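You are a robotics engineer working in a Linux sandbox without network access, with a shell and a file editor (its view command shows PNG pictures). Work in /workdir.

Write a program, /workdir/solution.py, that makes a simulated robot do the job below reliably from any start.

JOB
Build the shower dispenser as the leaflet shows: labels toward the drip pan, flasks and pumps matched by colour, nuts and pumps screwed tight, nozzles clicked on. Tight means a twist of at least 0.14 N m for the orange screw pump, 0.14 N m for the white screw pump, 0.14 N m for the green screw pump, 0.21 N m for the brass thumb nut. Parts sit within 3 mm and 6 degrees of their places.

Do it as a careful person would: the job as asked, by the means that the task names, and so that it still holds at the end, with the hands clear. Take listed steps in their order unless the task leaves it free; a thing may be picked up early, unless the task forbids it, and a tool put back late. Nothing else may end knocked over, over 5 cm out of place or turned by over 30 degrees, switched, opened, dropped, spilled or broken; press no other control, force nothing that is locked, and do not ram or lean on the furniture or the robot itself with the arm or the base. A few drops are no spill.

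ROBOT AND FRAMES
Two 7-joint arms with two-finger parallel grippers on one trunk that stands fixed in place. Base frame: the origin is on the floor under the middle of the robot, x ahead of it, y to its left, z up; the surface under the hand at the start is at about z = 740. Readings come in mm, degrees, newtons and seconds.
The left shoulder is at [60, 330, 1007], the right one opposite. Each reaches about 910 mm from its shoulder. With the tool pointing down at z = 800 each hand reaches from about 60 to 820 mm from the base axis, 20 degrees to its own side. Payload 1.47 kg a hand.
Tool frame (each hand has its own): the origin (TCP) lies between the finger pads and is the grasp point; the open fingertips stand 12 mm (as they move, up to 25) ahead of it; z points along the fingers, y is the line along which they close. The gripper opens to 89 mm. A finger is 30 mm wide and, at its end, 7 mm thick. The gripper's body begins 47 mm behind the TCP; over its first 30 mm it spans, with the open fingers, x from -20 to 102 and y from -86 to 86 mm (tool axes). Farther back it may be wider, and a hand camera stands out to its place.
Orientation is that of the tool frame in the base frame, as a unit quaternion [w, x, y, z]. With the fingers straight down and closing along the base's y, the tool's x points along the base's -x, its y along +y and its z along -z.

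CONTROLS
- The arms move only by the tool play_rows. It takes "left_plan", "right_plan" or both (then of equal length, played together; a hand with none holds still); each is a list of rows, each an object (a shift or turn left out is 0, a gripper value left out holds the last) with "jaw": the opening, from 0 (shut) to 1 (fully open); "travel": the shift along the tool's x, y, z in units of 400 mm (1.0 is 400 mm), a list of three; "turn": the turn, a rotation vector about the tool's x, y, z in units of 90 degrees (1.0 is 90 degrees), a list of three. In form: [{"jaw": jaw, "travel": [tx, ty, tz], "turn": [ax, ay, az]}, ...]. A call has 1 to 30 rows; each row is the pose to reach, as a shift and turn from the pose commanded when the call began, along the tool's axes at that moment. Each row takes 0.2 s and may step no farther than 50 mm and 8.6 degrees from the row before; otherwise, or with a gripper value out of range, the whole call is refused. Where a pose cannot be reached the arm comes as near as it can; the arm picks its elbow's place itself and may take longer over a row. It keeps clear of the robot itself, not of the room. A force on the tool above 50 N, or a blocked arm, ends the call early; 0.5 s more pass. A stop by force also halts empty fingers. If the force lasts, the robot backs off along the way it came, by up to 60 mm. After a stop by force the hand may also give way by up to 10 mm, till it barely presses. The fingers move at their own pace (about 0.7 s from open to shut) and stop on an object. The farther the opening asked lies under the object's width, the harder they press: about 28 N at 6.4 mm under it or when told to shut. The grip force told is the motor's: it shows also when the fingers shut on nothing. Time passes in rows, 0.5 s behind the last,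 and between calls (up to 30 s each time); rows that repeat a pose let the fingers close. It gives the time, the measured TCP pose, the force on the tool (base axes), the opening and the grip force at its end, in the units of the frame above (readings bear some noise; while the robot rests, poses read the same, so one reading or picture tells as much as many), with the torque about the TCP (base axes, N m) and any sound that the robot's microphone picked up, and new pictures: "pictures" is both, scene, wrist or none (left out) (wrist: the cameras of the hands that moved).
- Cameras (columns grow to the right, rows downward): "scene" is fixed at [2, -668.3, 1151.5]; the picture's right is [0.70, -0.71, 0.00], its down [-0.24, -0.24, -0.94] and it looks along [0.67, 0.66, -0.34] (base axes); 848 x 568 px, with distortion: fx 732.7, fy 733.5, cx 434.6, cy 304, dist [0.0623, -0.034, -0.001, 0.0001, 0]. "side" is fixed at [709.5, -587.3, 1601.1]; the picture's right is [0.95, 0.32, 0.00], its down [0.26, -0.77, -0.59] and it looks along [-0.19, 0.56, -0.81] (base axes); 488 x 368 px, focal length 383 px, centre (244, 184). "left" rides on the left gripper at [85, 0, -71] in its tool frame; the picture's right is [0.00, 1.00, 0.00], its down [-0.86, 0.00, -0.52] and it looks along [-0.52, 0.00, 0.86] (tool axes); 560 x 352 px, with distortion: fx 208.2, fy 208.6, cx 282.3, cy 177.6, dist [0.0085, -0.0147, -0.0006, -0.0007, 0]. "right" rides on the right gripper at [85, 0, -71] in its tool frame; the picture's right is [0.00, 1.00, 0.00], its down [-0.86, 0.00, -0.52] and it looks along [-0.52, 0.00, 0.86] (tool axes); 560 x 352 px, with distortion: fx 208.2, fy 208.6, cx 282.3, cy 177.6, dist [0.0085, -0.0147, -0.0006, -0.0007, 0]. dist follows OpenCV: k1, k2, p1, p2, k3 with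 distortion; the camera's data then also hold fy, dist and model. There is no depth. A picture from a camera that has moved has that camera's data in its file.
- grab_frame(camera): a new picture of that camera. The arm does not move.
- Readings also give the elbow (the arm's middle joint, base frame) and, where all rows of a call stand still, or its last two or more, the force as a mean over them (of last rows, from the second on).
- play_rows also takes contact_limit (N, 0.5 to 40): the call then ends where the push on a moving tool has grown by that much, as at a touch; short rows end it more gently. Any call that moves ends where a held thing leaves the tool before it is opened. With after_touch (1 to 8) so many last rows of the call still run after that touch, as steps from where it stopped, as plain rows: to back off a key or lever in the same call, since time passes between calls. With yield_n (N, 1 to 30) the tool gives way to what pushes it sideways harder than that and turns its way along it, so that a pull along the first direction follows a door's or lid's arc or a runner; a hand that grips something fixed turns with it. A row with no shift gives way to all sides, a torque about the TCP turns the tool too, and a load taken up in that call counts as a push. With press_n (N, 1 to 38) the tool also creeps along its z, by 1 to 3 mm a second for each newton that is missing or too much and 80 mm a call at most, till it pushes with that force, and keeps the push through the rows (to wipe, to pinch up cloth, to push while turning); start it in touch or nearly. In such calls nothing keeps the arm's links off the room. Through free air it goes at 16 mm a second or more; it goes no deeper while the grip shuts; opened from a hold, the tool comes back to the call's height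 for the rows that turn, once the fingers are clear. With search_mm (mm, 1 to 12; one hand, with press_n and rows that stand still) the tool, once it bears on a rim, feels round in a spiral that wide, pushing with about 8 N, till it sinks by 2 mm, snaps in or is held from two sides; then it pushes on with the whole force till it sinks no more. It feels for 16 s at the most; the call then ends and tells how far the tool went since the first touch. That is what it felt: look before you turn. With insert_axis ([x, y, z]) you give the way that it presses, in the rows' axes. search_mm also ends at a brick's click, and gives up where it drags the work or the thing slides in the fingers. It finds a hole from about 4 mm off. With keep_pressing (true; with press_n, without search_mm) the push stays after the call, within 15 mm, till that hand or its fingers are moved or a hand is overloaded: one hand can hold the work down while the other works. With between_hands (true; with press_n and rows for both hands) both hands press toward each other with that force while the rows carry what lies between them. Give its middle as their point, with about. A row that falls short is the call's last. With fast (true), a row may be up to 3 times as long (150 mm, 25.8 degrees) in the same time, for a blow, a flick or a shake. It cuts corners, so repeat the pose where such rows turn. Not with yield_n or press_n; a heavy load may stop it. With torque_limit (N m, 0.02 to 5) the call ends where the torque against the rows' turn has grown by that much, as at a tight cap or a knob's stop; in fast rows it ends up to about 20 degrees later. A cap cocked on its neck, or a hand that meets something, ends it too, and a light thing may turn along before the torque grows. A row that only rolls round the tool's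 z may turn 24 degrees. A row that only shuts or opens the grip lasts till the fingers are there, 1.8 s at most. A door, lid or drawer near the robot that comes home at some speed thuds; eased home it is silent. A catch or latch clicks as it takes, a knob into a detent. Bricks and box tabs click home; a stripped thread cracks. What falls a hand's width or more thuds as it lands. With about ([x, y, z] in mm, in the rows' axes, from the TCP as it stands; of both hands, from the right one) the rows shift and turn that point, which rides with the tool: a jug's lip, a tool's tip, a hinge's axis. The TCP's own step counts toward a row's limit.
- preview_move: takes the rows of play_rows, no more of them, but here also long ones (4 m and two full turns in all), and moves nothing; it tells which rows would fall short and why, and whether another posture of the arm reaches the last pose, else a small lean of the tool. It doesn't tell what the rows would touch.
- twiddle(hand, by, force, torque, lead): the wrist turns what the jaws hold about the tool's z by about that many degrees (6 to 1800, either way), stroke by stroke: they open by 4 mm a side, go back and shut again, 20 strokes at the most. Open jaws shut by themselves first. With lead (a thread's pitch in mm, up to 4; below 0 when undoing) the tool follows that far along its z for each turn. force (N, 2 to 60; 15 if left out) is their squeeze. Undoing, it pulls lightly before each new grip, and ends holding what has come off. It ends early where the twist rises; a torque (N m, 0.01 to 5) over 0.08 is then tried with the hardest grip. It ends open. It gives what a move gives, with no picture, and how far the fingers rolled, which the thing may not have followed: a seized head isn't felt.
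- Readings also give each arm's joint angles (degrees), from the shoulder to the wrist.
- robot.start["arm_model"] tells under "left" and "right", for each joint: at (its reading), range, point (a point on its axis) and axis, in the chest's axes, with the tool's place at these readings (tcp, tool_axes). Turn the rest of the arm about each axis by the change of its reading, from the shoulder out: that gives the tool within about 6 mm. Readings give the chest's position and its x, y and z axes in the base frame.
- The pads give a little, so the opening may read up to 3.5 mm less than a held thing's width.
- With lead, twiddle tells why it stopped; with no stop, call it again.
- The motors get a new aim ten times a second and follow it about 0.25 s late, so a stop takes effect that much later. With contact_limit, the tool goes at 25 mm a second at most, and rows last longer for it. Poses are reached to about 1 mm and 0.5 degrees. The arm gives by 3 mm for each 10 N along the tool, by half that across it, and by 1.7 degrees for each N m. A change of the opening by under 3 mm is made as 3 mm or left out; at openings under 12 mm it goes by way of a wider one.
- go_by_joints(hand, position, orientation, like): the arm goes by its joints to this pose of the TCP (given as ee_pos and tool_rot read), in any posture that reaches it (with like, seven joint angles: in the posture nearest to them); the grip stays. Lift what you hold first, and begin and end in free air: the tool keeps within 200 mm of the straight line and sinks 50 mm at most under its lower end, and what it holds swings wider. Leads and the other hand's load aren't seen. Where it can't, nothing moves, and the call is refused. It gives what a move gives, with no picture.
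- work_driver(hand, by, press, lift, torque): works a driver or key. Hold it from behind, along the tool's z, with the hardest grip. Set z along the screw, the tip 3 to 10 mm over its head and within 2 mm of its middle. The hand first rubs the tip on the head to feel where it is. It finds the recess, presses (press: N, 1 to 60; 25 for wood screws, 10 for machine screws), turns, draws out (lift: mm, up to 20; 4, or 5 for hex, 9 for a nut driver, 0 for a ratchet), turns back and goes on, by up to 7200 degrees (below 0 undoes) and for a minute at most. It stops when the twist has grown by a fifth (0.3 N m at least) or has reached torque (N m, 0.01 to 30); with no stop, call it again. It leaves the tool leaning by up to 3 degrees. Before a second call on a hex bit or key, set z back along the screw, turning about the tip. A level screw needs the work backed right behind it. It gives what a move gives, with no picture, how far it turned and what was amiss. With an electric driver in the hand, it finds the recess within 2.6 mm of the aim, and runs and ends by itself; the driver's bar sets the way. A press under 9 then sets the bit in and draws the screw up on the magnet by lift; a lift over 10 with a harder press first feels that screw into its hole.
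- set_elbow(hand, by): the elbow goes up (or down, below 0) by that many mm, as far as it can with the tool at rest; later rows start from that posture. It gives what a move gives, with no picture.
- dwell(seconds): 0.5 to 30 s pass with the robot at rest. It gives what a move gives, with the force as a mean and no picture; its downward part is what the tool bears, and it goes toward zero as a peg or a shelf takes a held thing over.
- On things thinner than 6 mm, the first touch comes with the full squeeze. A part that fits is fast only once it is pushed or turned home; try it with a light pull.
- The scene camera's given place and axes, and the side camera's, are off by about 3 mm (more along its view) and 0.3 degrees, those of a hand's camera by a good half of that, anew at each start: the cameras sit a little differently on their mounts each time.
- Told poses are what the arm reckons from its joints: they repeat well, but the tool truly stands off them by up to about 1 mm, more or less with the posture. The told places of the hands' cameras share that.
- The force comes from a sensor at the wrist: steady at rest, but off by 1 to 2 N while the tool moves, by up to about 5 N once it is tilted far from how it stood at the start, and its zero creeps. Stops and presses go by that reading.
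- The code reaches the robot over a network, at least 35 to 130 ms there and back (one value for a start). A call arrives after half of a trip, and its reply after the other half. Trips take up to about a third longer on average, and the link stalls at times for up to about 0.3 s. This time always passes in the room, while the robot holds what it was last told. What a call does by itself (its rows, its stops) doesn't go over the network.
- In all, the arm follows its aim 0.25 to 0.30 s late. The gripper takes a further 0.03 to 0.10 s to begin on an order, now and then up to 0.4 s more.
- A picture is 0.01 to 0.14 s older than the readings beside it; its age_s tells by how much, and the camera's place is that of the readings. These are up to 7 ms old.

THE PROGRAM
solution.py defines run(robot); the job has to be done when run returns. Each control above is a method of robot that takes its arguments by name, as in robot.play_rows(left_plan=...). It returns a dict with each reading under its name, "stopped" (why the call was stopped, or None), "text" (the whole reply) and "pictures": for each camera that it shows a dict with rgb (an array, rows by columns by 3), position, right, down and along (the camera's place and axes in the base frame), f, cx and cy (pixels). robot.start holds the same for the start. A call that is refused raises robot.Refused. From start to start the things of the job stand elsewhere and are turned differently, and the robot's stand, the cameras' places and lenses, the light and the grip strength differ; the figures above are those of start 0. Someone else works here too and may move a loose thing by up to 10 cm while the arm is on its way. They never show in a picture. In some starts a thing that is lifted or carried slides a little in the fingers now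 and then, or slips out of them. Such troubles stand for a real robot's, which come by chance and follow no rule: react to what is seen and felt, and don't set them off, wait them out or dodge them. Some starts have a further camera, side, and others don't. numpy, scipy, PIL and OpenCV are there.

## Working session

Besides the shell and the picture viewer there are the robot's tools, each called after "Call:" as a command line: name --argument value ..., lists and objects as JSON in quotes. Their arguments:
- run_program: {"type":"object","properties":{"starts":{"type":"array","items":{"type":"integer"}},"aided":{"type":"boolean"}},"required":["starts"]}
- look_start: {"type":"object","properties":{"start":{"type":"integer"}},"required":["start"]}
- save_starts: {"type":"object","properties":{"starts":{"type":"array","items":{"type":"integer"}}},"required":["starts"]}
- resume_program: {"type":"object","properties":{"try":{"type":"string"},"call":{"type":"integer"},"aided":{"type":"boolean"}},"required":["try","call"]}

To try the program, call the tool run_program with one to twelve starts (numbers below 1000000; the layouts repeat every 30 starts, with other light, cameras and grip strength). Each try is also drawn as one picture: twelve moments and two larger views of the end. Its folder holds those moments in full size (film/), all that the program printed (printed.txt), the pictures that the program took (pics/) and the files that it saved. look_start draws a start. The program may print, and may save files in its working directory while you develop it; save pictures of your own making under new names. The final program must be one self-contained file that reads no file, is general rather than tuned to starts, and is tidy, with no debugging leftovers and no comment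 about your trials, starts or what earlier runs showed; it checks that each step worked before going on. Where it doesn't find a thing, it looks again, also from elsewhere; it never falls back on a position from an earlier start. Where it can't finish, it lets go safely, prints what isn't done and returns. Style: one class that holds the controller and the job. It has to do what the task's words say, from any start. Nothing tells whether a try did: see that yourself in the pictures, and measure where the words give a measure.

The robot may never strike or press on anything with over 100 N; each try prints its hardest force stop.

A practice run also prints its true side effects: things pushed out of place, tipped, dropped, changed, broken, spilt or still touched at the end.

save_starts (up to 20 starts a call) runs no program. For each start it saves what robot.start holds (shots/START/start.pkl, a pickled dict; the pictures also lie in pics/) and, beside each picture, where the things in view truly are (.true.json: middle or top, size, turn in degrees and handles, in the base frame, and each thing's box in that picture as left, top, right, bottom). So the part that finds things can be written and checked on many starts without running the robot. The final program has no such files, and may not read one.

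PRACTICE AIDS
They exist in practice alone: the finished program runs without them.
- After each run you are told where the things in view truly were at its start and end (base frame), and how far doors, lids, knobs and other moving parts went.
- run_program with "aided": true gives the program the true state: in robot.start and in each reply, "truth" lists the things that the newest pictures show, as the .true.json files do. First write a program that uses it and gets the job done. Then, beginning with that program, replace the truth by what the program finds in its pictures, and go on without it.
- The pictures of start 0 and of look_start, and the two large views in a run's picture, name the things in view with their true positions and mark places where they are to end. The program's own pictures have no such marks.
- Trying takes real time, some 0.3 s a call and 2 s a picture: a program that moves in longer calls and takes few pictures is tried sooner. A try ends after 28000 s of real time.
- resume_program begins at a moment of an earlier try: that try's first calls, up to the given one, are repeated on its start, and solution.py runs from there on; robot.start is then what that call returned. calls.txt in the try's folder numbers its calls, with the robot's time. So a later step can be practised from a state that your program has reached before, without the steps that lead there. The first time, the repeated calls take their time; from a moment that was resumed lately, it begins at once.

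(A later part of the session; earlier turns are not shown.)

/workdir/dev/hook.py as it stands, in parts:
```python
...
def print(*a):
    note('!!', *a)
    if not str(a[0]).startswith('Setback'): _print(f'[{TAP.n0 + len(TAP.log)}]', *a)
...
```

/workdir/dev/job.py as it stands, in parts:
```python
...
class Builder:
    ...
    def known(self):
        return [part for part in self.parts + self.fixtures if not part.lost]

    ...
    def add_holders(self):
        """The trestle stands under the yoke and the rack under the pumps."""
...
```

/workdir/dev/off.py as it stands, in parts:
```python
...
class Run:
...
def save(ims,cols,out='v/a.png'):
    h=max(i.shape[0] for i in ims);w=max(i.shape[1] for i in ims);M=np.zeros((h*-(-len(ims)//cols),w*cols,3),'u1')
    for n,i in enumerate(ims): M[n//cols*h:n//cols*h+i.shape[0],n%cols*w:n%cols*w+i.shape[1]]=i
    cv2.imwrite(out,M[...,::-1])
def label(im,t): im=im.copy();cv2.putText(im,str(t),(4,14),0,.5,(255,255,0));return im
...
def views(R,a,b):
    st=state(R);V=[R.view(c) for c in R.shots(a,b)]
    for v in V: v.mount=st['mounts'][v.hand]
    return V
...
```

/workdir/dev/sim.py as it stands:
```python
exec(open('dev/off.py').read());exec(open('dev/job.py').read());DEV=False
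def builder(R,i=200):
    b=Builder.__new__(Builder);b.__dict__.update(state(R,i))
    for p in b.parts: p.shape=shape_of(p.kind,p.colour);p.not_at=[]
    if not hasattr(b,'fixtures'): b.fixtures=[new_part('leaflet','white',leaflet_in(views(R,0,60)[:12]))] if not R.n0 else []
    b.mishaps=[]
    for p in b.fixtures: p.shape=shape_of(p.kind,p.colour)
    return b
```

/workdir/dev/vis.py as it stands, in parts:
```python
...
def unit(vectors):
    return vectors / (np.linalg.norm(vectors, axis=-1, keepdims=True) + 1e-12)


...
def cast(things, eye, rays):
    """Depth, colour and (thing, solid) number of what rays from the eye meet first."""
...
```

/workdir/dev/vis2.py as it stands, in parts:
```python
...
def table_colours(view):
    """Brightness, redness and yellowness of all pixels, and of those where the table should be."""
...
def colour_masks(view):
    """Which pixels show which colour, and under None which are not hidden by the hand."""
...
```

```bash
cd /workdir && cat dev/vis.py
```

```text
"""Builds the shower dispenser in the order of its leaflet.

The parts are found with the hand cameras: first by colour, then exactly by laying the edges
of their known shapes onto the pictures. Each part is looked at again before it is gripped,
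in the hand, and in its place. Lengths are in mm, angles in degrees, poses are 4 x 4 matrices.
"""
import functools
import itertools
from types import SimpleNamespace as Record

import cv2
import numpy as np
from scipy import ndimage, spatial
from scipy.spatial.transform import Rotation

# ---------------------------------------------------------------------------------- poses

UP = np.array([0.0, 0.0, 1.0])


def pose(x=0.0, y=0.0, z=0.0, yaw=0.0):
    return twist([x, y, z, 0, 0, yaw])


def twist(step):
    """The pose made of a shift and a rotation vector."""
    result = np.eye(4)
    result[:3, :3] = Rotation.from_rotvec(step[3:], degrees=True).as_matrix()
    result[:3, 3] = step[:3]
    return result


def step_of(frame):
    return np.r_[frame[:3, 3], Rotation.from_matrix(frame[:3, :3]).as_rotvec(degrees=True)]


def inverse(frame):
    return np.linalg.inv(frame)


def carry(frame, points):
    return np.asarray(points, float) @ frame[:3, :3].T + frame[:3, 3]


def unit(vectors):
    return vectors / (np.linalg.norm(vectors, axis=-1, keepdims=True) + 1e-12)


def wrap(angle, period=360):
    return (angle + period / 2) % period - period / 2


def yaw_of(frame):
    return np.degrees(np.arctan2(frame[1, 0], frame[0, 0]))


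def tilt_of(frame):
    return np.degrees(np.arccos(np.clip(frame[2, 2], -1, 1)))


# --------------------------------------------------------------------------------- shapes
# A shape is a list of upright blocks and rods in the part's frame, whose origin is the middle
# of its foot. On the built dispenser x points from the drip pan to the flasks. Colours are
# given as ratios to the colour of the table.

COLOURS = {
    "black": (0.27, 0.29, 0.33), "steel": (1.1, 1.2, 1.42), "white": (1.05, 1.13, 1.27),
    "blue": (0.3, 0.5, 1.0), "orange": (1.0, 0.58, 0.25), "green": (0.33, 0.66, 0.5),
    "brass": (1.0, 0.82, 0.25), "wood": (0.85, 0.68, 0.55), "hole": (0.16, 0.16, 0.16),
}
MIRRORED = 0.65  # upright faces of steel show the table, darkened by this much
ROUND, MIDDLE, HALF, COLOUR, BEVEL = 0, slice(1, 4), slice(4, 7), slice(7, 10), 10
PLATE, FLASK_X, FLASK_PITCH, PAN_X, POST_Y = 12.0, 28.0, 68.0, -34.1, 122.0
SHOULDER, NECK_TOP, SLEEVE_TOP, POST_TOP, TUBE = 105.3, 127.0, 106.0, 138.0, 71.5
POCKETS = (FLASK_PITCH, 0, -FLASK_PITCH)


def block(x, y, low, high, depth, width, colour, bevel=0.0):
    return [(0, x, y, (low + high) / 2, depth / 2, width / 2, (high - low) / 2,
             *np.log(COLOURS[colour]), bevel)]


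def rod(x, y, low, high, diameter, colour, bevel=0.0):
    return [(1, *block(x, y, low, high, diameter, diameter, colour, bevel)[0][1:])]


def spots(x, ys, height, diameter, colour="hole"):
    return sum((rod(x, y, height, height + 0.05, diameter, colour) for y in ys), [])


def walls(x, y, high, depth, width, wall, colour="black", low=PLATE):
    return sum((block(x + side * (depth + wall) / 2, y, low, high, wall, width + 2 * wall, colour)
                + block(x, y + side * (width + wall) / 2, low, high, depth, wall, colour)
                for side in (-1, 1)), [])


def shape_of(kind, colour):
    posts = (-POST_Y, POST_Y)
    return np.array({
        "base": block(-0.8, 0, 0, PLATE, 125, 280, "steel", 1) + walls(PAN_X, 0, 17, 44, 172, 2.6)
        + sum((walls(FLASK_X, y, 25.4, 46, 46, 3.4) for y in POCKETS), [])
        + sum((rod(FLASK_X, y, PLATE, POST_TOP, 8.2, "steel") for y in posts), []),
        "pan": block(0, 0, 0, 3.6, 42, 170, "blue", 1.5) + walls(0, 0, 19.5, 37, 165, 2.3, "blue", 3.6),
        "grid": block(0, 0, 12.7, 14.7, 33, 161, "steel") + block(0, 0, 14.7, 30, 5.8, 23, "steel")
        + block(14.5, 0, 0, 12.7, 1.5, 156, "steel") + block(-14.5, 0, 0, 12.7, 1.5, 156, "steel")
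        + spots(0, (-68, -48, -28, 28, 48, 68), 14.7, 9.2),
        "flask": block(0, 0, 0, SHOULDER, 44, 44, colour, 4.5)
        + rod(0, 0, SHOULDER, NECK_TOP, 23.4, colour) + spots(0, [0], NECK_TOP, 17.4),
        "sleeve": rod(0, 0, 0, SLEEVE_TOP, 22, "black"),
        "yoke": block(0, 0, 0, 6, 38, 272, "steel") + spots(0, POCKETS, 6, 26) + spots(0, posts, 6, 8.8),
        "nut": rod(0, 0, 0, 20, 28, "brass", 1) + spots(0, [0], -0.05, 9),
        "pump": rod(0, 0, 0, 18, 32.3, colour, 2.5) + rod(0, 0, 18, 24.5, 14.6, "black")
        + rod(0, 0, 24.5, 34.5, 8, "white") + rod(0, 0, -TUBE, 0, 5, "white"),
        "nozzle": rod(0, 0, 0, 18, 22.2, "black") + block(-25, 0, 11.5, 17, 30, 7.4, "black", 1),
        "rack": block(0, 0, 0, 4, 76, 190, "wood") + block(0, 0, 73, 81.3, 50, 190, "wood")
        + block(0, 89, 4, 73, 50, 12, "wood") + block(0, -89, 4, 73, 50, 12, "wood"),
        "leaflet": block(0, 0, 0, 330, 10, 436, "white"),
        "trestle": block(0, 0, 0, 4, 14, 180, "wood")
        + block(0, 95, 0, 16, 50, 12, "wood") + block(0, -95, 0, 16, 50, 12, "wood"),
    }[kind], float)


def new_part(kind, colour, place):
    name = f"the {colour} {kind}" if kind in ("flask", "pump") else f"the {kind}"
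    return Record(kind=kind, colour=colour, name=name, shape=shape_of(kind, colour), pose=place,
                  seat=None, lost=False, tried=[], not_at=[])


def has_colour(shape, colour):
    return (shape[:, COLOUR] == np.log(COLOURS[colour])).all(1)


def corners_of(shape):
    return shape[:, None, MIDDLE] + shape[:, None, HALF] * list(itertools.product((-1, 1), repeat=3))


def middle_of(part):
    return carry(part.pose, part.shape[0, MIDDLE])


def surface(thing, spacing=6):
    """Points all over a thing's surface, in the base frame."""
    found = []
    for solid in thing.shape:
        grid = np.stack(np.meshgrid(*[np.linspace(-1, 1, 2 + int(2 * half / spacing)) for half in solid[HALF]]), -1)
        grid = grid[abs(grid).max(-1) == 1]
        if solid[ROUND]:
            grid[:, :2] = unit(grid[:, :2]) * abs(grid[:, :2]).max(1, keepdims=True)
        found.append(solid[MIDDLE] + grid * solid[HALF])
    return carry(thing.pose, np.vstack(found))


def fingertip(opening):
    """How far the fingertips stand ahead of the TCP: the fingers swing on 55 mm links."""
    return np.sqrt(55 ** 2 - (opening / 2 - 9) ** 2) - 30.0


@functools.lru_cache(64)
def gripper_shape(opening):
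    """The fingers, then the body, the box on its back, the camera and the wrist."""
    tip, pad = fingertip(opening), opening / 2
    inner, outer = min(pad + 8, 20), pad + 42
    fingers = [(0, pad + 3.5, tip - 39, tip, 30, 7, "black"),
               (0, pad + 9.5, tip - 39, tip - 7, 17, 7, "black"),
               (0, pad + 11, tip - 52, tip - 39, 37, 16, "black"),
               (0, (inner + outer) / 2, -95, tip - 47, 37, outer - inner, "black")]
    solids = [block(x, side * y, *rest) for x, y, *rest in fingers for side in (-1, 1)]
    solids += [block(0, 0, -71, -47, 48, 102, "white"), block(0, 0, -160, -71, 74, 104, "white"),
               block(-47, 0, -115, -73, 24, 38, "black"), block(70, 0, -115, -63, 66, 30, "black"),
               rod(0, 0, -215, -160, 96, "white"), rod(0, 0, -300, -215, 170, "white")]
    return np.array(sum(solids, []))


# ------------------------------------------------------------------------------- pictures

MOUNT = np.array([[0, -0.8556, -0.5176, 85], [1, 0, 0, 0], [0, -0.5176, 0.8556, -71], [0, 0, 0, 1]])
TONES = np.array([[0.2, 0.2, 0.2], [0.7, 0, -0.7], [-0.41, 0.82, -0.41]])
SAMPLE = 0.25  # pixels between the samples across an edge


def project(view, points):
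    """Pixels of points given in the camera's frame."""
    lens = view.lens
    k1, k2, p1, p2, k3 = lens.get("dist", np.zeros(5))
    x, y = (np.clip(points[..., i] / np.maximum(points[..., 2], 1), -1.8, 1.8) for i in (0, 1))
    r = x * x + y * y
    scale = 1 + r * (k1 + r * (k2 + r * k3))
    u = lens["f"] * (x * scale + 2 * p1 * x * y + p2 * (r + 2 * x * x)) + lens["cx"]
    v = lens.get("fy", lens["f"]) * (y * scale + p1 * (r + 2 * y * y) + 2 * p2 * x * y) + lens["cy"]
    return np.stack([u, v], -1) - 0.5


def in_picture(view, points, border=3):
    pixels = project(view, points)
    size = np.array(view.image.shape[1::-1])
    return (points[..., 2] > 25) & ((pixels > border) & (pixels < size - 1 - border)).all(-1)


def pick_pixels(image, pixels, smooth=cv2.INTER_LINEAR):
    return cv2.remap(image, pixels.astype(np.float32), None, smooth, borderMode=cv2.BORDER_REPLICATE)


def cast(things, eye, rays):
    """Depth, colour and (thing, solid) number of what rays from the eye meet first."""
    depth, colour = np.full(len(rays), 1e9), np.zeros((len(rays), 3))
    owner = np.full((len(rays), 2), -1)
    for number, thing in enumerate(things):
        shape, local = thing.shape, inverse(thing.pose)
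        start, half = carry(local, eye) - shape[:, MIDDLE], shape[:, HALF]
        way = rays @ local[:3, :3].T + 1e-9
        along = -way @ start.T
        near = np.flatnonzero(((start ** 2).sum(1) - along ** 2 < (half ** 2).sum(1)).any(1))
        if not len(near):
            continue
        way = way[near, None]
        walls_at = np.sort([(-half - start) / way, (half - start) / way], axis=0)
        a, b = (way[..., :2] ** 2).sum(-1), (way[..., :2] * start[:, :2]).sum(-1)
        root = np.sqrt(np.maximum(b * b - a * ((start[:, :2] ** 2).sum(-1) - half[:, 0] ** 2), 0))
        is_rod = shape[:, ROUND] > 0
        enter = np.maximum(walls_at[0, ..., 2], np.where(is_rod, (-b - root) / a, walls_at[0, ..., :2].max(-1)))
        leave = np.minimum(walls_at[1, ..., 2], np.where(is_rod, (-b + root) / a, walls_at[1, ..., :2].min(-1)))
        hits = np.where((enter < leave) & (enter > 0), enter, np.inf)
        first = hits.min(1) < depth[near]
        solid, near = hits.argmin(1)[first], near[first]
        depth[near], colour[near] = hits.min(1)[first], shape[solid, COLOUR]
        owner[near, 0], owner[near, 1] = number, solid
        steep = abs(thing.pose[2, walls_at[0, first, solid].argmax(-1)]) < 0.6
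        colour[near[steep & has_colour(shape[solid], "steel")]] = np.log(MIRRORED)
    return depth, colour, owner


def edge_points(shape, eye, spacing):
    """Solid number, place (in half sizes) and direction of points along a shape's edges."""
    found = []
    for number, solid in enumerate(shape):
        half, lines = solid[HALF], []
        if solid[ROUND]:
            angle = np.linspace(0, 2 * np.pi, max(12, int(2 * np.pi * half[0] / spacing)), endpoint=False)
            cos, sin, zero = np.cos(angle), np.sin(angle), 0 * angle
            for level in (-1, 1) if half[2] > 0.5 else (1,):
                found.append(np.c_[zero + number, cos, sin, zero + level, -sin, cos, zero])
            x, y = eye[:2] - solid[1:3]
            if np.hypot(x, y) > 1.05 * half[0]:
                rims = np.arctan2(y, x) + np.array([-1, 1]) * np.arccos(half[0] / np.hypot(x, y))
                lines = [(2, (np.cos(rim), np.sin(rim), 0)) for rim in rims]
        else:
            lines = [(axis, np.insert(corner, axis, 0))
                     for axis in range(3) for corner in itertools.product((-1, 1), repeat=2)]
        for axis, middle in lines:
            count = int(2 * (half[axis] - solid[BEVEL]) / spacing)
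            line = np.tile(np.r_[number, middle, np.eye(3)[axis]], (count, 1))
            line[:, 1 + axis] = ((2 * np.arange(count) + 1 - count) * spacing / 2) / half[axis]
            found.append(line)
    found = np.vstack(found)
    return found[:, 0].astype(int), found[:, 1:4], found[:, 4:]


def scenery(view, part, others):
    """The part, and after it all that may hide it in the view."""
    hand = Record(shape=gripper_shape(view.opening), pose=view.tool)
    return [part, hand] + [other for other in others if other is not part]


def trace(view, part, others, span):
    """Looks for the part's visible edges within span pixels of where its pose puts them.

    For each edge point it gives the strength of the edges found across it, where the strongest
    lies, and by how many pixels the point moves for a shift or turn of the part.
    """
    camera = view.tool @ view.mount
    local = inverse(camera) @ part.pose
    eye = inverse(local)[:3, 3]
    spacing = np.clip(np.linalg.norm(eye - part.shape[0, MIDDLE]) / 80, 1.2, 5)
    number, place, tangent = edge_points(part.shape, eye, spacing)
    solid = part.shape[number]
    point = solid[:, MIDDLE] + place * solid[:, HALF]
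    outward, ray = place * (1 - abs(tangent)), unit(point - eye)
    outward[solid[:, ROUND] > 0] = place[solid[:, ROUND] > 0]
    normal = np.cross(ray, tangent)
    keep = in_picture(view, carry(local, point)) & (np.linalg.norm(normal, axis=1) > 0.25)
    normal = unit(normal) * np.sign((normal * outward).sum(1, keepdims=True) + 1e-9)

    # An edge counts where the model shows one clear change of colour, away from the fingers.
    things = scenery(view, part, others)
    rays = unit(ray + np.array([-0.001, 0.001, -0.011, 0.011])[:, None, None] * normal)
    depth, colour, owner = (found.reshape(4, len(ray), -1) for found in
                            cast(things, camera[:3, 3], rays.reshape(-1, 3) @ part.pose[:3, :3].T))
    change = (colour[1] - colour[0]) @ TONES.T
    keep &= (owner[0, :, 0] == 0) & (owner[0, :, 1] == number) & (depth[1, :, 0] > depth[0, :, 0] - 4)
    keep &= (np.linalg.norm(change, axis=1) > 0.05) & (abs(colour[:2] - colour[2:]).sum((0, 2)) < 0.01)
    keep &= owner[3, :, 0] != 1
    if not keep.any():
        return None
    bevel = solid[:, [BEVEL]] * ((solid[:, [ROUND]] == 0) | (tangent[:, 2:] == 0))
    point += bevel * (normal - outward) * ((normal * outward).min(1, keepdims=True) > -0.05)
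    point, tangent, normal, change = point[keep], tangent[keep], normal[keep], change[keep]

    pixel = project(view, carry(local, point))
    moves = np.stack([project(view, carry(local, point + 0.1 * axis)) - pixel for axis in np.eye(3)], -1) * 10
    across = unit(np.einsum("nij,nj->ni", moves, tangent)[:, ::-1] * [-1, 1])
    slope = np.einsum("ni,nij->nj", across, moves)
    side = np.sign((slope * normal).sum(1, keepdims=True))
    across, slope = across * side, slope * side

    offsets = np.arange(-span - 1, span + 1.01, SAMPLE)
    profile = pick_pixels(view.image, pixel[:, None] + offsets[:, None] * across[:, None], cv2.INTER_CUBIC)
    tones = np.log(profile.clip(0) + 8) @ TONES.T
    rise = np.linalg.norm(profile[:, 8:] - profile[:, :-8], axis=-1)
    likeness = (unit(tones[:, 8:] - tones[:, :-8]) * unit(change)[:, None]).sum(-1).clip(0)
    before, here, after = rise[:, :-2], rise[:, 1:-1], rise[:, 2:]
    strength = (here * likeness[:, 1:-1]) * ((here > before) & (here >= after))
    offset = offsets[5:-5] + SAMPLE * (0.5 * (before - after) / np.minimum(before - 2 * here + after, -1e-6))
    best = np.arange(len(point)), (strength * (1 - 0.5 * (offsets[5:-5] / span) ** 2)).argmax(1)
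    strength = strength ** 2 / (strength ** 2 + 14 ** 2)
    return Record(strength=strength, offset=offset[best].clip(-span, span), weight=strength[best],
                  lever=np.c_[slope, np.radians(np.cross(point, slope))], pixel=pixel)


def sweep(strength, lever):
    """The step, within two units of each freedom, that brings the most edge points onto edges."""
    chance = np.random.default_rng(0)
    best, rows = np.zeros(lever.shape[1]), np.arange(len(lever))
    for size, blur in ((2.0, 1.6), (0.7, 1.0), (0.25, 0.6)):
        gain = ndimage.gaussian_filter1d(strength, blur / SAMPLE, axis=1, mode="constant") * blur / SAMPLE * 2.5
        gain = np.pad(gain.clip(0, 1), ((0, 0), (1, 1)))
        steps = best + size * chance.uniform(-1, 1, (1500, len(best))) * (np.arange(1500) > 0)[:, None]
        column = np.rint(steps @ lever.T / SAMPLE + (gain.shape[1] - 1) / 2).astype(int)
        score = gain[rows, column.clip(0, gain.shape[1] - 1)].mean(1) - 0.003 * (steps ** 2).sum(1)
        best = steps[score.argmax()]
    return best


def settle(lever, offset, weight, taken, slack):
    """A robust least squares step; the steps taken so far are pulled gently back to zero."""
    step = np.zeros(len(taken))
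    for _ in range(8):
        trust = weight / (1 + ((offset - lever @ step) / slack) ** 2) ** 2
        step = np.linalg.solve(lever.T @ (lever * trust[:, None]) + np.eye(len(taken)),
                               lever.T @ (trust * offset) - taken)
    return step


def gather(traces, name):
    return np.concatenate([getattr(found, name) for found in traces])


def fit(part, views, others, freedoms):
    """Moves the part's pose onto its edges in the views and tells how well it fits, 0 to 1.

    Each row of freedoms is a shift and turn in the part's frame, as large as is likely.
    """
    freedoms = np.atleast_2d(freedoms).astype(float)
    freedoms = freedoms[abs(freedoms).sum(1) > 0]
    start, taken, span = part.pose, np.zeros(len(freedoms)), 2
    for stage in ("size", "sweep", 3, 2, 1.5):
        traces = [found for view in views if (found := trace(view, part, others, span))]
        if sum(len(found.offset) for found in traces) < 12:
            part.pose = start
            return 0.0
        lever, offset, weight = gather(traces, "lever") @ freedoms.T, gather(traces, "offset"), gather(traces, "weight")
        if stage == "size":
            span = int(np.clip(2 * np.percentile(np.linalg.norm(lever, axis=1), 80) + 2, 3, 30))
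            continue
        if stage == "sweep":
            thin = slice(None, None, 1 + len(lever) // 500)
            step, span = sweep(gather(traces, "strength")[thin], lever[thin]), 3
        else:
            step, span = settle(lever, offset, weight, taken, stage / 2), 2
        taken += step
        part.pose = start @ twist(taken @ freedoms)
    return float(np.mean(weight * (abs(offset - lever @ step) < 0.9)))


def calibrate(views, base, others):
    """Where one hand's camera truly sits, from its views of the base."""
    loose, base_loose = np.diag([3, 3, 3, 0.25, 0.25, 0.25]), np.diag([3, 3, 0.05, 0.02, 0.02, 1])
    taken, start, to_camera = np.zeros(12), base.pose, pose(*MOUNT[:3, 3])
    for span in (7, 5, 3, 2, 1.5):
        rows = []
        for view in views:
            if found := trace(view, base, others, span):
                frame = inverse(base.pose) @ view.tool @ to_camera
                slope = found.lever[:, :3]
                turn = found.lever[:, 3:] - np.radians(np.cross(frame[:3, 3], slope))
                found.lever = np.c_[-np.c_[slope @ frame[:3, :3], turn @ frame[:3, :3]] @ loose,
                                    found.lever @ base_loose]
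                rows.append(found)
        taken += settle(gather(rows, "lever"), gather(rows, "offset"), gather(rows, "weight"), taken, span / 2)
        base.pose = start @ twist(taken[6:] @ base_loose)
        mount = to_camera @ twist(taken[:6] @ loose) @ inverse(to_camera) @ MOUNT
        for view in views:
            view.mount, view.layers = mount, {}
    return mount


def edge_field(view, blur):
    """Each pixel's edge direction, as a vector of the doubled angle that is short where there is none."""
    x, y = (cv2.Sobel(np.log(view.image.clip(0) + 20), -1, *order) / 8 for order in ((1, 0), (0, 1)))
    field = np.dstack([(x * x - y * y).sum(-1), (2 * x * y).sum(-1)]) / ((x * x + y * y).sum(-1)[..., None] + 0.05 ** 2)
    return cv2.GaussianBlur(field, (0, 0), blur)


def slide_between(first, second, shape, held):
    """How a held shape has slid or turned between the pads from one view to another.

    Gives the motion in the tool's frame, or None if the shape is not to be found again.
    """
    lens, pads = first.lens, fingertip(first.opening) - 8
    v, u = np.nonzero(cv2.Canny(np.uint8(first.image.clip(0, 255)), 20, 40)[:-22])
    rays = unit(np.c_[(u + 0.5 - lens["cx"]) / lens["f"], (v + 0.5 - lens["cy"]) / lens["f"], np.ones(len(u))])
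    grown = shape.copy()
    grown[:, HALF] += 0.6
    things = [Record(shape=grown, pose=held), Record(shape=gripper_shape(first.opening - 3), pose=np.eye(4))]
    depth, _, owner = cast(things, first.mount[:3, 3], rays @ first.mount[:3, :3].T)
    points = (rays * depth[:, None])[owner[:, 0] == 0]
    if len(points) < 20:
        return None
    points = points[::1 + len(points) // 500]
    edges = pick_pixels(edge_field(first, 0.3), project(first, points)[None])[0]
    x, y, z = (carry(first.mount, points) - pads * UP).T

    def matches(steps, field):
        along, down, turn = steps.T[..., None]
        cos, sin = np.cos(np.radians(turn)), np.sin(np.radians(turn))
        moved = np.dstack([cos * x + sin * z + along, y + 0 * turn, cos * z - sin * x + down + pads])
        found = pick_pixels(field, project(second, carry(inverse(second.mount), moved)))
        return (found * edges).sum((1, 2)) / (edges ** 2).sum()

    chance, downward = np.random.default_rng(0), unit(-second.tool[2, [0, 2, 1]] * [1, 1, 0])
    steps = chance.normal(size=(8000, 3)) * [2, 1.5, 4] + chance.uniform(-4, 22, (8000, 1)).clip(0) * downward
    for size, blur in ((1.0, 2.0), (0.4, 1.0), (0.15, 0.5)):
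        field = edge_field(second, blur)
        aside = steps - (steps @ downward).clip(0)[:, None] * downward
        best = steps[np.argsort(matches(steps, field) - 0.04 * np.log1p(aside ** 2 @ [0.4, 0.2, 0.1]))[-20:]]
        steps = np.vstack([best, (best + size * chance.normal(size=(50, 20, 3))).reshape(-1, 3)])
    moved, still = matches(np.array([best[-1], [0, 0, 0]]), field)
    note(" slide", best[-1].round(1), f"{moved:.2f} {still:.2f}")  # dev
    if moved < 0.2:
        return None
    along, down, turn = best[-1] * (moved > still + 0.08)
    return twist([along, 0, down + pads, 0, turn, 0]) @ pose(z=-pads)
```

```bash
cd /workdir && cat dev/vis2.py
```

```text
# ------------------------------------------------------------------------ search by colour

TABLE_Z, CELL, LEAN = 740.0, 2.5, 45.0
AREA = np.stack(np.meshgrid(np.arange(320, 920, CELL), np.arange(-600, 600, CELL), indexing="ij"), -1)
# Per kind: the heights at which its outline is looked for, and the period of its symmetry.
OUTLINES = {
    "base": ([15], 360), "pan": ([2, 18], 180), "grid": ([14], 180), "yoke": ([5], 180),
    "flask": ([15, 60, 100], 90), "sleeve": ([10, 50, 100], 0), "nut": ([12], 0),
    "pump": ([12], 0), "nozzle": ([14], 360),
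}


def cells_of(points):
    cells = np.rint((points[..., :2] - AREA[0, 0]) / CELL).astype(int).clip(0, np.array(AREA.shape[:2]) - 1)
    return cells[..., 0], cells[..., 1]


def table_colours(view):
    """Brightness, redness and yellowness of all pixels, and of those where the table should be."""
    floor = np.c_[AREA[30:190:2, ::2].reshape(-1, 2), np.full(80 * 240, TABLE_Z)]
    floor = carry(inverse(view.tool @ view.mount), floor)
    tones = np.log(view.image.clip(0) + 4) @ np.float32([[1 / 3, 1, 0], [1 / 3, -1, 1], [1 / 3, 0, -1]])
    table = pick_pixels(tones, project(view, floor[in_picture(view, floor)])[None])[0]
    return tones, table[table[:, 0] > np.percentile(table[:, 0], 85) - 0.6]


def table_tint(views):
    return np.median([np.median(table_colours(view)[1][:, 1:], axis=0) for view in views], axis=0)


def colour_masks(view):
    """Which pixels show which colour, and under None which are not hidden by the hand."""
    if view.masks is None:
        tones, table = table_colours(view)
        likest = np.argsort(np.linalg.norm(table[:, 1:] - view.tint, axis=1))[:1 + len(table) // 5]
        light, u, v = np.moveaxis(tones - [np.median(table[likest, 0]), *view.tint], -1, 0)
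        pale = (light > -0.6) & (-0.2 < u) & (-0.3 < v) & (u + v < -0.085)
        free = np.ones(light.shape, np.uint8)
        free[-22:] = 0
        fingers = gripper_shape(view.opening)[:8].copy()
        fingers[:, HALF] += 2
        for outline in project(view, carry(inverse(view.mount), corners_of(fingers))):
            cv2.fillConvexPoly(free, cv2.convexHull(outline.astype(np.int32)), 0)
        masks = {"black": (light < -0.65) & (abs(u) < 0.25) & (abs(v) < 0.35), "steel": pale, "white": pale,
                 "orange": (u > 0.33) & (v > 0.25), "brass": (0 < u) & (u < 0.33) & (v > 0.45),
                 "green": (u < -0.3) & (v > -0.08), "blue": (u < -0.2) & (v < -0.25), None: free}
        view.masks = {name: (mask * free).astype(np.float32) for name, mask in masks.items()}
    return view.masks


def colour_layer(views, colour, height):
    """For each cell of a level plane, the share of the views that show the colour there."""
    total, votes = np.zeros((2, *AREA.shape[:2]))
    for view in views:
        if height not in view.layers:
            points = carry(inverse(view.tool @ view.mount), np.dstack([AREA, np.full(AREA.shape[:2], height)]))
            pixels = project(view, points).astype(np.float32)
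            weight = in_picture(view, points) * (300 / np.linalg.norm(points, axis=-1).clip(200)) ** 3
            view.layers[height] = pixels, weight.astype(np.float32)
        pixels, weight = view.layers[height]
        masks = colour_masks(view)
        total = total + weight * pick_pixels(masks[colour], pixels)
        votes = votes + weight * pick_pixels(masks[None], pixels)
    return (total / (votes + 0.05)).astype(np.float32)


def distance_to(shape, points):
    """Distance of points in a shape's frame from its surface, below zero inside."""
    away = abs(points[..., None, :] - shape[:, MIDDLE])
    out = away - shape[:, HALF]
    radial = np.hypot(away[..., 0], away[..., 1]) - shape[:, 4]
    out[..., :2] = np.where(shape[:, [ROUND]] > 0, np.stack([radial, 0 * radial - 1e3], -1), out[..., :2])
    return (np.linalg.norm(out.clip(0), axis=-1) + out.max(-1).clip(None, 0)).min(-1)


def likely_places(part, views, foot, taken, count):
    """Upright poses at which the part's colour has the part's outline, the best first."""
    heights, period = OUTLINES[part.kind]
    solids = part.shape[has_colour(part.shape, part.colour)]
    size = int(np.linalg.norm(abs(solids[:, 1:3]) + solids[:, 4:6], axis=1).max() / CELL) + 5
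    cells = np.stack(np.meshgrid(*[np.arange(-size, size + 1) * CELL] * 2, [0], indexing="ij"), -1)[:, :, 0]
    layer = np.mean([colour_layer(views, part.colour, TABLE_Z + foot + height) for height in heights], 0)
    solids = solids[abs(solids[:, 3] - heights[0]) <= solids[:, 6]]
    solids[:, 6] = 1e3
    yaws = np.arange(-period / 2, period / 2, 5 if size > 30 else 15) if period else np.zeros(1)
    scores = []
    for yaw in yaws:
        gap = distance_to(solids, carry(pose(yaw=-yaw), cells))
        inside, around = gap < 0.5, (gap > 3) & (gap < 11)
        scores.append(cv2.filter2D(layer, -1, (inside / inside.sum() - around / around.sum()).astype(np.float32)))
    score, turn = np.max(scores, 0), yaws[np.argmax(scores, 0)]
    for other in taken:
        points = carry(inverse(other.pose), np.dstack([AREA, np.full(score.shape, TABLE_Z)]))
        low, high = (other.shape[0, MIDDLE] + side * (other.shape[0, HALF] + 6) for side in (-1, 1))
        score[((points > low) & (points < high))[..., :2].all(-1)] = 0
    places = []
    while len(places) < count and score.max() > 0.12:
        cell = np.unravel_index(score.argmax(), score.shape)
        places.append((float(score[cell]), pose(*AREA[cell], TABLE_Z + foot, turn[cell])))
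        score[np.linalg.norm(AREA - AREA[cell], axis=-1) < 22 + size * CELL / 4] = 0
    return places


def on_table(part, shift=4.0, rise=0.0):
    """The freedoms of a part that may only have been pushed about."""
    axes, middle = part.pose[:3, :3], part.shape[0, MIDDLE]
    length = np.linalg.norm((corners_of(part.shape) - middle) @ axes[:2].T, axis=-1).max()
    turn = axes[2] * min(12, 70 * shift / length) * (OUTLINES[part.kind][1] > 0 or abs(axes[2, 2]) < 0.98)
    return np.vstack([np.c_[axes * [[shift], [shift], [rise]], np.zeros((3, 3))],
                      np.r_[np.radians(np.cross(middle, turn)), turn]])


def hidden_share(part, eye, others):
    """How much of a part other things hide from an eye."""
    rays = carry(part.pose, 0.6 * corners_of(part.shape[:1])[0] + 0.4 * part.shape[0, MIDDLE]) - eye
    depth = cast([other for other in others if other is not part], eye, unit(rays))[0]
    return np.mean(depth < np.linalg.norm(rays, axis=1) - 3)


def views_of(part, views, count, others=()):
    """The views that show the part best."""
    def distance(view):
        camera = view.tool @ view.mount
        middle = carry(inverse(camera), middle_of(part))
        if not in_picture(view, middle, 12):
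            return np.inf
        free = pick_pixels(colour_masks(view)[None], project(view, middle)[None, None]).item()
        return np.linalg.norm(middle) + 300 * (1 - free) + 400 * hidden_share(part, camera[:3, 3], others)
    return [view for view in sorted(views, key=distance)[:count] if distance(view) < np.inf]


def colour_share(part, views, others):
    """The share of the part's visible surface that shows its colour (nan if it is hidden)."""
    own = has_colour(part.shape, part.colour)
    spread = np.random.default_rng(0).uniform(-0.8, 0.8, (120, 1, 3))
    points = carry(part.pose, (part.shape[own, MIDDLE] + spread * part.shape[own, HALF]).reshape(-1, 3))
    shown = []
    for view in views:
        camera = view.tool @ view.mount
        local = carry(inverse(camera), points)
        owner = cast(scenery(view, part, others), camera[:3, 3], unit(points - camera[:3, 3]))[2]
        masks, pixels = colour_masks(view), project(view, local)[None]
        seen = in_picture(view, local) & (owner[:, 0] == 0) & (pick_pixels(masks[None], pixels)[0] > 0.9)
        shown += list(pick_pixels(masks[part.colour], pixels)[0][seen][own[owner[seen, 1]]])
    return np.mean(shown) if len(shown) > 0.25 * len(points) else np.nan


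def search(part, views, others, foot=0.0):
    """Looks for the part all over the table; gives it the best pose and tells how well that fits."""
    places, best = likely_places(part, views, foot, others, 3), (0.0, 0.0, part.pose)
    for (score, place), turn in itertools.product(places, (0, 30, 60) if part.kind == "flask" else [0]):
        if score > 0.5 * places[0][0]:
            part.pose = place @ pose(yaw=turn)
            quality = fit(part, views_of(part, views, 4), others, on_table(part))
            best = max(best, (quality * score, quality, part.pose), key=lambda found: found[0])
    part.pose = best[2]
    return best[1]


def leaflet_in(views):
    """The pose of the leaflet, which leans back behind the work: at its foot the table turns white."""
    layer, line = colour_layer(views, "white", TABLE_Z), np.outer(np.arange(-205, 206, 10), [0, 1, 0])

    def contrast(place):
        behind, before = (layer[cells_of(carry(place, line + [x, 0, 0]))] for x in (4, -4))
        return (behind - before).sum()

    places = itertools.product(range(750, 890, 4), range(-160, 161, 10), [TABLE_Z], range(-24, 25, 2))
    return max(itertools.starmap(pose, places), key=contrast) @ twist([0, 0, 0, 0, LEAN, 0])


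def label_marks(flask, views, others):
    """For each side of the flask, how much print the views show on it (nan where none sees it)."""
    across, height = np.meshgrid(np.arange(-13, 13.1, 1.0), np.arange(30, 90.1, 1.0))
    marks = []
    for side in range(4):
        face, found = flask.pose @ pose(yaw=90 * side), []
        points = carry(face, np.dstack([0 * across - 22, across, height]))
        for view in views:
            camera = view.tool @ view.mount
            rays = points - camera[:3, 3]
            local = carry(inverse(camera), points)
            sharpness = unit(rays[30, 13]) @ face[:3, 0] / np.linalg.norm(rays[30, 13])
            if sharpness > 1 / 900 and in_picture(view, local).all():
                owner = cast(scenery(view, flask, others), camera[:3, 3], unit(rays.reshape(-1, 3)))[2]
                seen = owner[:, 0].reshape(height.shape) == 0
                rows = ndimage.binary_erosion(seen[:, 4:-4].all(1), iterations=3, border_value=1)
                if rows.mean() > 0.6:
                    shade = np.log(pick_pixels(view.image, project(view, local))[:, 7:-7].mean((1, 2)) + 4)
                    found.append((sharpness, np.std((shade - ndimage.gaussian_filter1d(shade, 5, mode="nearest"))[rows])))
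        marks.append(max(found)[1] if found else np.nan)
    return np.array(marks)


def pocket_colours(base, views):
    """Which flask belongs in which pocket, by the coloured dots on the pockets' floors."""
    dot = np.stack(np.meshgrid(np.arange(-10, 11, 2), np.arange(-10, 11, 2), [PLATE]), -1).reshape(1, -1, 3)

    def shown(colour, y):
        points = carry(base.pose @ pose(FLASK_X, y), dot)
        return sum(pick_pixels(colour_masks(view)[colour],
                               project(view, carry(inverse(view.tool @ view.mount), points))).mean()
                   for view in views_of(base, views, 4)) * (colour != "white")

    order = max(itertools.permutations(("orange", "white", "green")),
                key=lambda colours: sum(map(shown, colours, POCKETS)))
    return dict(zip(order, POCKETS))
```

```bash
cd /workdir && grep -n "DROP" runs/033_start56/notes.txt | tail -3; awk -F'[][]' '$2>=776' runs/033_start56/notes.txt | grep -v judge | cut -c1-150 | head -40; echo; grep -n "DROP" runs/033_start58/notes.txt | tail -3; awk -F'[][]' '$2>=1120' runs/033_start58/notes.txt | grep -v judge | cut -c1-150 | head -60
```

```text
208:[400] DROP the nut (552.8 68.1 898.3|-0.3 -0.2 26.8)
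467:[676] DROP the nut (524.5 -251.6 778.5|-0.2 0.1 14.5)
549:[776] DROP the orange pump (590.2 46.0 972.2|-0.1 -0.3 30.6)
[776] DROP the orange pump (590.2 46.0 972.2|-0.1 -0.3 30.6)
[776] !! Setback: test drop of pump.
[788]   spot [828.   6. 765.] 0.26
[788]   spot [582.  84. 877.] 0.16
[788]   spot [756.  66. 856.] 0.1
[788] found the orange pump (845.7 -4.3 756.2|24.8 -122.0 -122.5) 91 [843.32   4.38 756.08] 0.0
[820]   spot [582.  84. 877.] 0.23
[832] found the orange pump (574.5 76.9 862.2|-87.5 17.5 -17.8) 89 [577.97  85.23 862.42] 0.23
[832] Traceback (most recent call last):
[832] !! 82, in find

577:[910] DROP the green pump (647.2 -188.8 947.9|0.0 -0.2 9.0)
632:[1001] DROP the nozzle (581.7 -109.9 920.6|-0.0 -0.1 -1.0)
701:[1120] DROP the nozzle (589.3 -52.1 921.3|0.0 -0.2 9.0)
[1120] DROP the nozzle (589.3 -52.1 921.3|0.0 -0.2 9.0)
[1120] !! Setback: test drop of nozzle.
[1135]   spot [ 702. -216.  744.] 0.51
[1135]   spot [ 702. -276.  779.] 0.48
[1135]   spot [ 690. -354.  744.] 0.43
[1155] found the nozzle (694.9 -221.4 757.0|-98.4 1.5 -1.3) 98 [ 695.14 -212.46  755.67] 0.14
[1185]   spot [ 684. -318.  744.] 0.68
[1185]   spot [ 678. -360.  744.] 0.67
[1185]   spot [ 666. -282.  772.] 0.51
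[1185] !! Setback: the nozzle is not to be found.
[1197]   spot [ 696. -258.  744.] 0.53
[1197]   spot [ 690. -300.  744.] 0.44
[1197]   spot [ 630. -132.  765.] 0.37
[1230]   spot [ 678. -360.  744.] 0.65
[1230]   spot [ 684. -312.  744.] 0.61
[1230]   spot [ 672. -264.  758.] 0.52
[1230] !! Setback: the nozzle is not to be found.
[1243]   spot [ 624. -198.  800.] 0.4
[1243]   spot [582.   0. 765.] 0.35
[1243]   spot [570. -90. 772.] 0.33
[1266] found the nozzle (567.2 -87.9 774.6|2.1 7.6 -78.3) 7 [567.84 -88.8  783.52] 0.4
[1298]   spot [ 684. -318.  744.] 0.68
[1298]   spot [ 678. -360.  744.] 0.65
[1298]   spot [ 666. -282.  772.] 0.58
[1298] Traceback (most recent call last):
[1298] !! 82, in find
```

```bash
cd /workdir && cat dev/pics.py; cat > dev/q.py <<'E'
exec(open('dev/sim.py').read())
R=Run('033_start58');V=views(R,1120,1270)
print([v.call for v in V])
save([label(v.rgb,v.call) for v in V[:4]+V[-8:]],3)
E
OMP_NUM_THREADS=1 python3 dev/q.py
```

```text
# pics.py RUN cols scale call|a-b|f:call[:kind] ... -> v/a.png
exec(open('dev/off.py').read())
R=Run(sys.argv[1]);sc=float(sys.argv[3]);ims=[]
for a in sys.argv[4:]:
    if a.startswith('f:'):
        a=a.split(':');p,V,O=R.fit(int(a[1]),*a[2:]);ims+=[label(draw(v,[p]+O,sc,[p]),v.call) for v in V]
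    else:
        x=[int(i) for i in a.split('-')];ims+=[label(cv2.resize(R.view(c).rgb,None,fx=sc,fy=sc,interpolation=cv2.INTER_CUBIC),c) for c in R.shots(x[0],x[-1]+1)]
save(ims,int(sys.argv[2]))
[1124, 1128, 1131, 1134, 1139, 1144, 1149, 1154, 1159, 1161, 1163, 1165, 1167, 1170, 1173, 1175, 1177, 1179, 1181, 1184, 1187, 1190, 1193, 1196, 1200, 1202, 1204, 1206, 1208, 1211, 1216, 1218, 1220, 1223, 1225, 1229, 1232, 1235, 1238, 1242, 1248, 1253, 1258, 1265, 1268]
```

View /workdir/v/a.png

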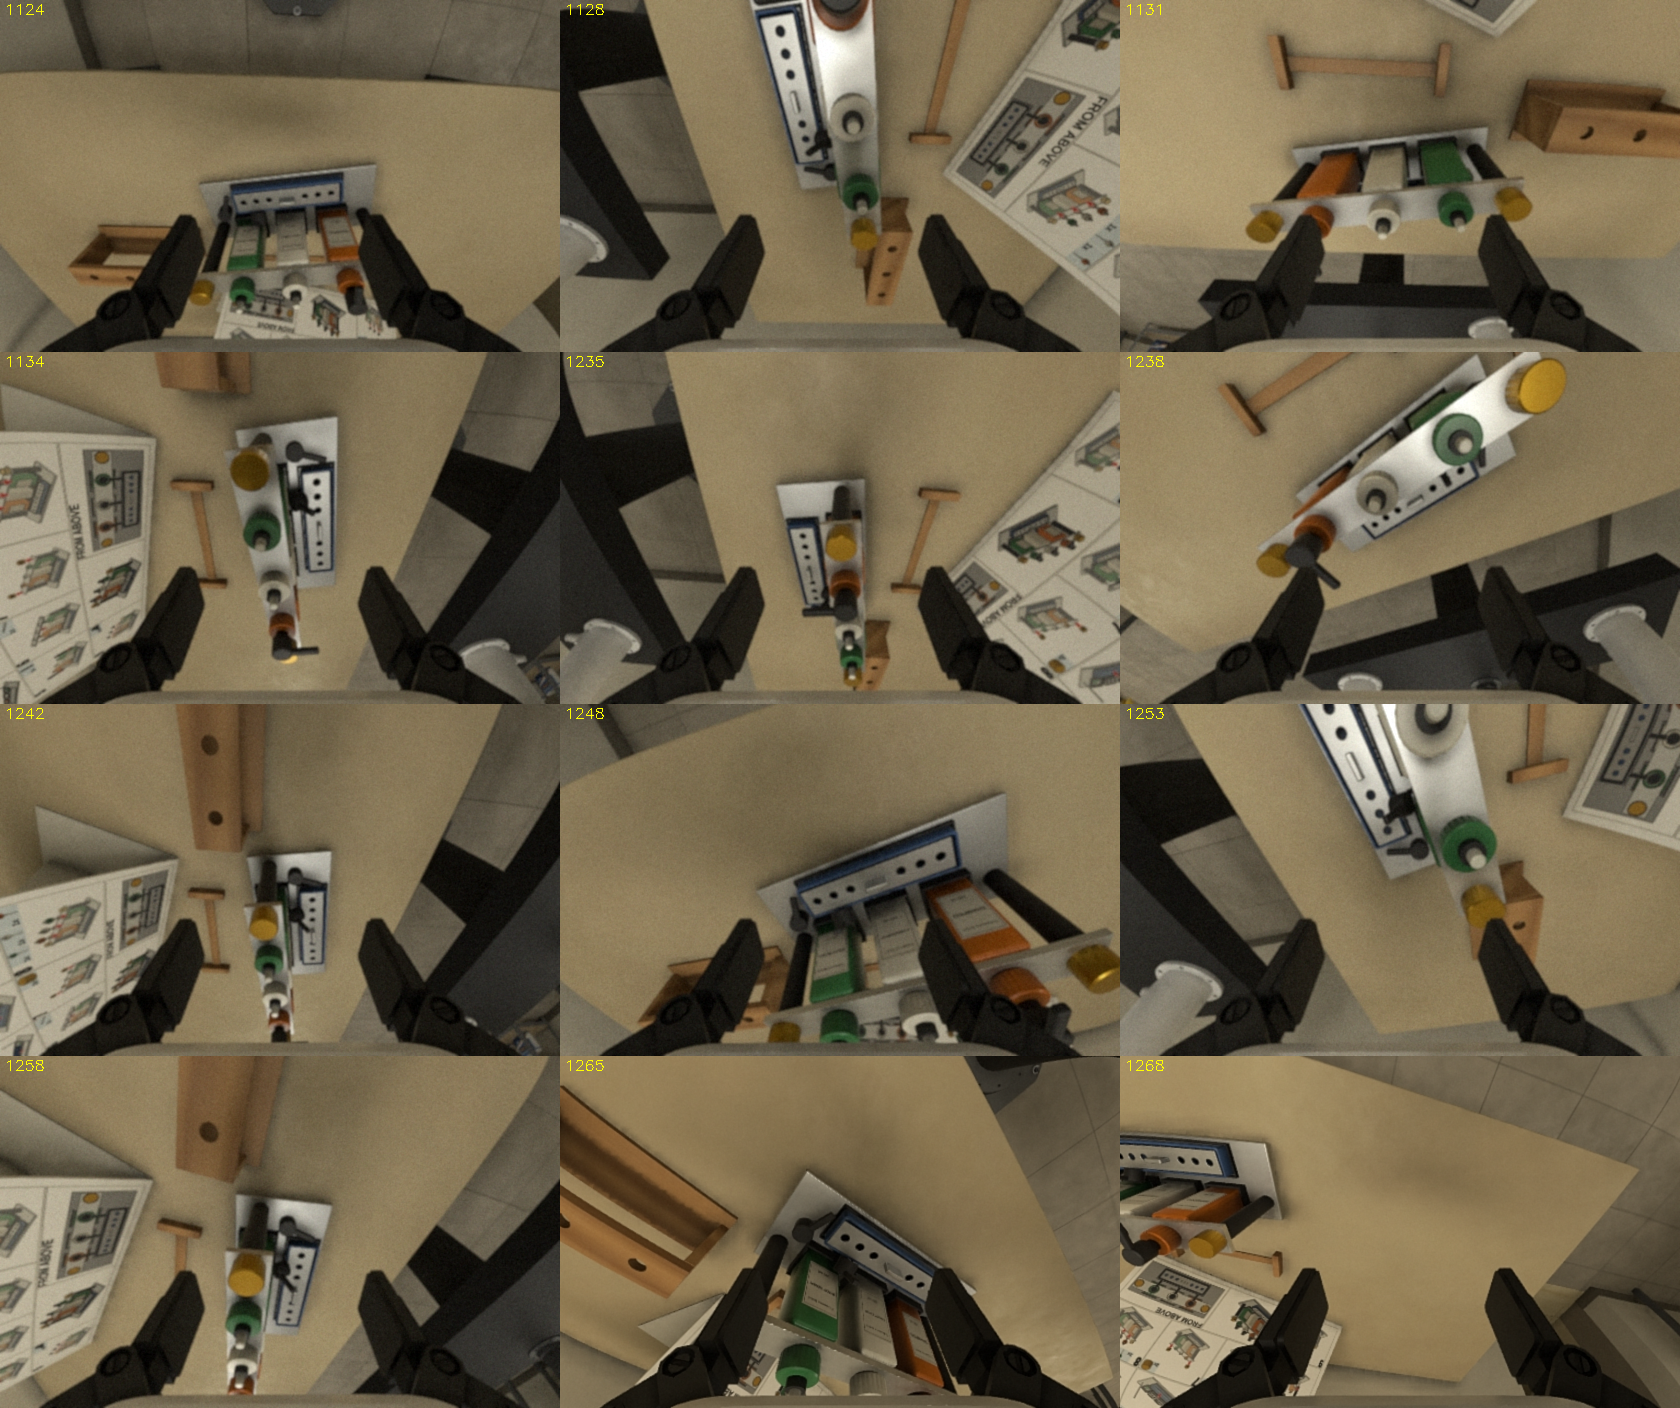

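```bash
cd /workdir && cat > dev/q.py <<'E'
exec(open('dev/sim.py').read())
for n in ['033_start58','033_start57','033_start56','033_start55','031_start51','031_start52','031_start54','021_start44','021_start45','021_start46','021_start47']:
    R=Run(n);b=builder(R,0);V=views(R,0,60)[:12]
    if not any(f.kind=='rack' for f in b.fixtures): b.add_holders()
    O=b.known();out={'nozzle':[],'sleeve':[],'rack':[]}
    for view in V:
        camera, lens, size = view.tool @ view.mount, view.lens, view.image.shape[1::-1]
        v, u = np.mgrid[0:size[1], 0:size[0]]
        rays = unit(np.dstack([(u - lens["cx"]) / lens["f"], (v - lens["cy"]) / lens["f"], 1 + 0 * u])) @ camera[:3, :3].T
        owner=cast(O, camera[:3, 3], rays.reshape(-1, 3))[2].reshape(*u.shape,-1)
        kinds = np.array([o.kind for o in O] + ["table"])[owner[..., 0]]
        tones,table=table_colours(view);m=colour_masks(view)['black']>0
        t=tones[...,1:]-view.tint
        for k in out: out[k]+=list(t[m&(kinds==k)])
    print(n,*[f"{k} {len(x)} {np.percentile(np.array(x).sum(1),[5,50,95]).round(2)}" if len(x) else k+' 0' for k,x in out.items()],flush=True)
E
OMP_NUM_THREADS=1 timeout 550 python3 dev/q.py
```

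```text
033_start58 nozzle 6822 [-0.29 -0.16  0.15] sleeve 17097 [-0.28 -0.01  0.15] rack 11650 [0.32 0.49 0.57]
033_start57 nozzle 8181 [-0.29 -0.17  0.1 ] sleeve 20104 [-0.29 -0.06  0.1 ] rack 11428 [0.33 0.49 0.56]
033_start56 nozzle 7370 [-0.27 -0.12  0.2 ] sleeve 21975 [-0.29 -0.05  0.14] rack 11738 [0.36 0.5  0.57]
033_start55 nozzle 8202 [-0.28 -0.15  0.14] sleeve 20423 [-0.27 -0.04  0.12] rack 10881 [0.33 0.48 0.56]
031_start51 nozzle 6963 [-0.28 -0.15  0.16] sleeve 18949 [-0.29 -0.04  0.11] rack 10993 [0.33 0.49 0.57]
031_start52 nozzle 7121 [-0.27 -0.12  0.18] sleeve 20897 [-0.29 -0.03  0.14] rack 11578 [0.33 0.49 0.57]
031_start54 nozzle 7008 [-0.27 -0.14  0.17] sleeve 8516 [-0.25 -0.01  0.13] rack 13030 [0.32 0.48 0.56]
021_start44 nozzle 7518 [-0.29 -0.18  0.11] sleeve 15310 [-0.3  -0.09  0.07] rack 12853 [0.34 0.49 0.56]
021_start45 nozzle 8054 [-0.29 -0.17  0.13] sleeve 16098 [-0.29 -0.05  0.1 ] rack 11983 [0.33 0.48 0.56]
021_start46 nozzle 6426 [-0.29 -0.16  0.17] sleeve 18007 [-0.28 -0.04  0.12] rack 12721 [0.33 0.48 0.56]
021_start47 nozzle 6659 [-0.28 -0.15  0.14] sleeve 15775 [-0.28 -0.04  0.11] rack 13941 [0.32 0.48 0.57]
```

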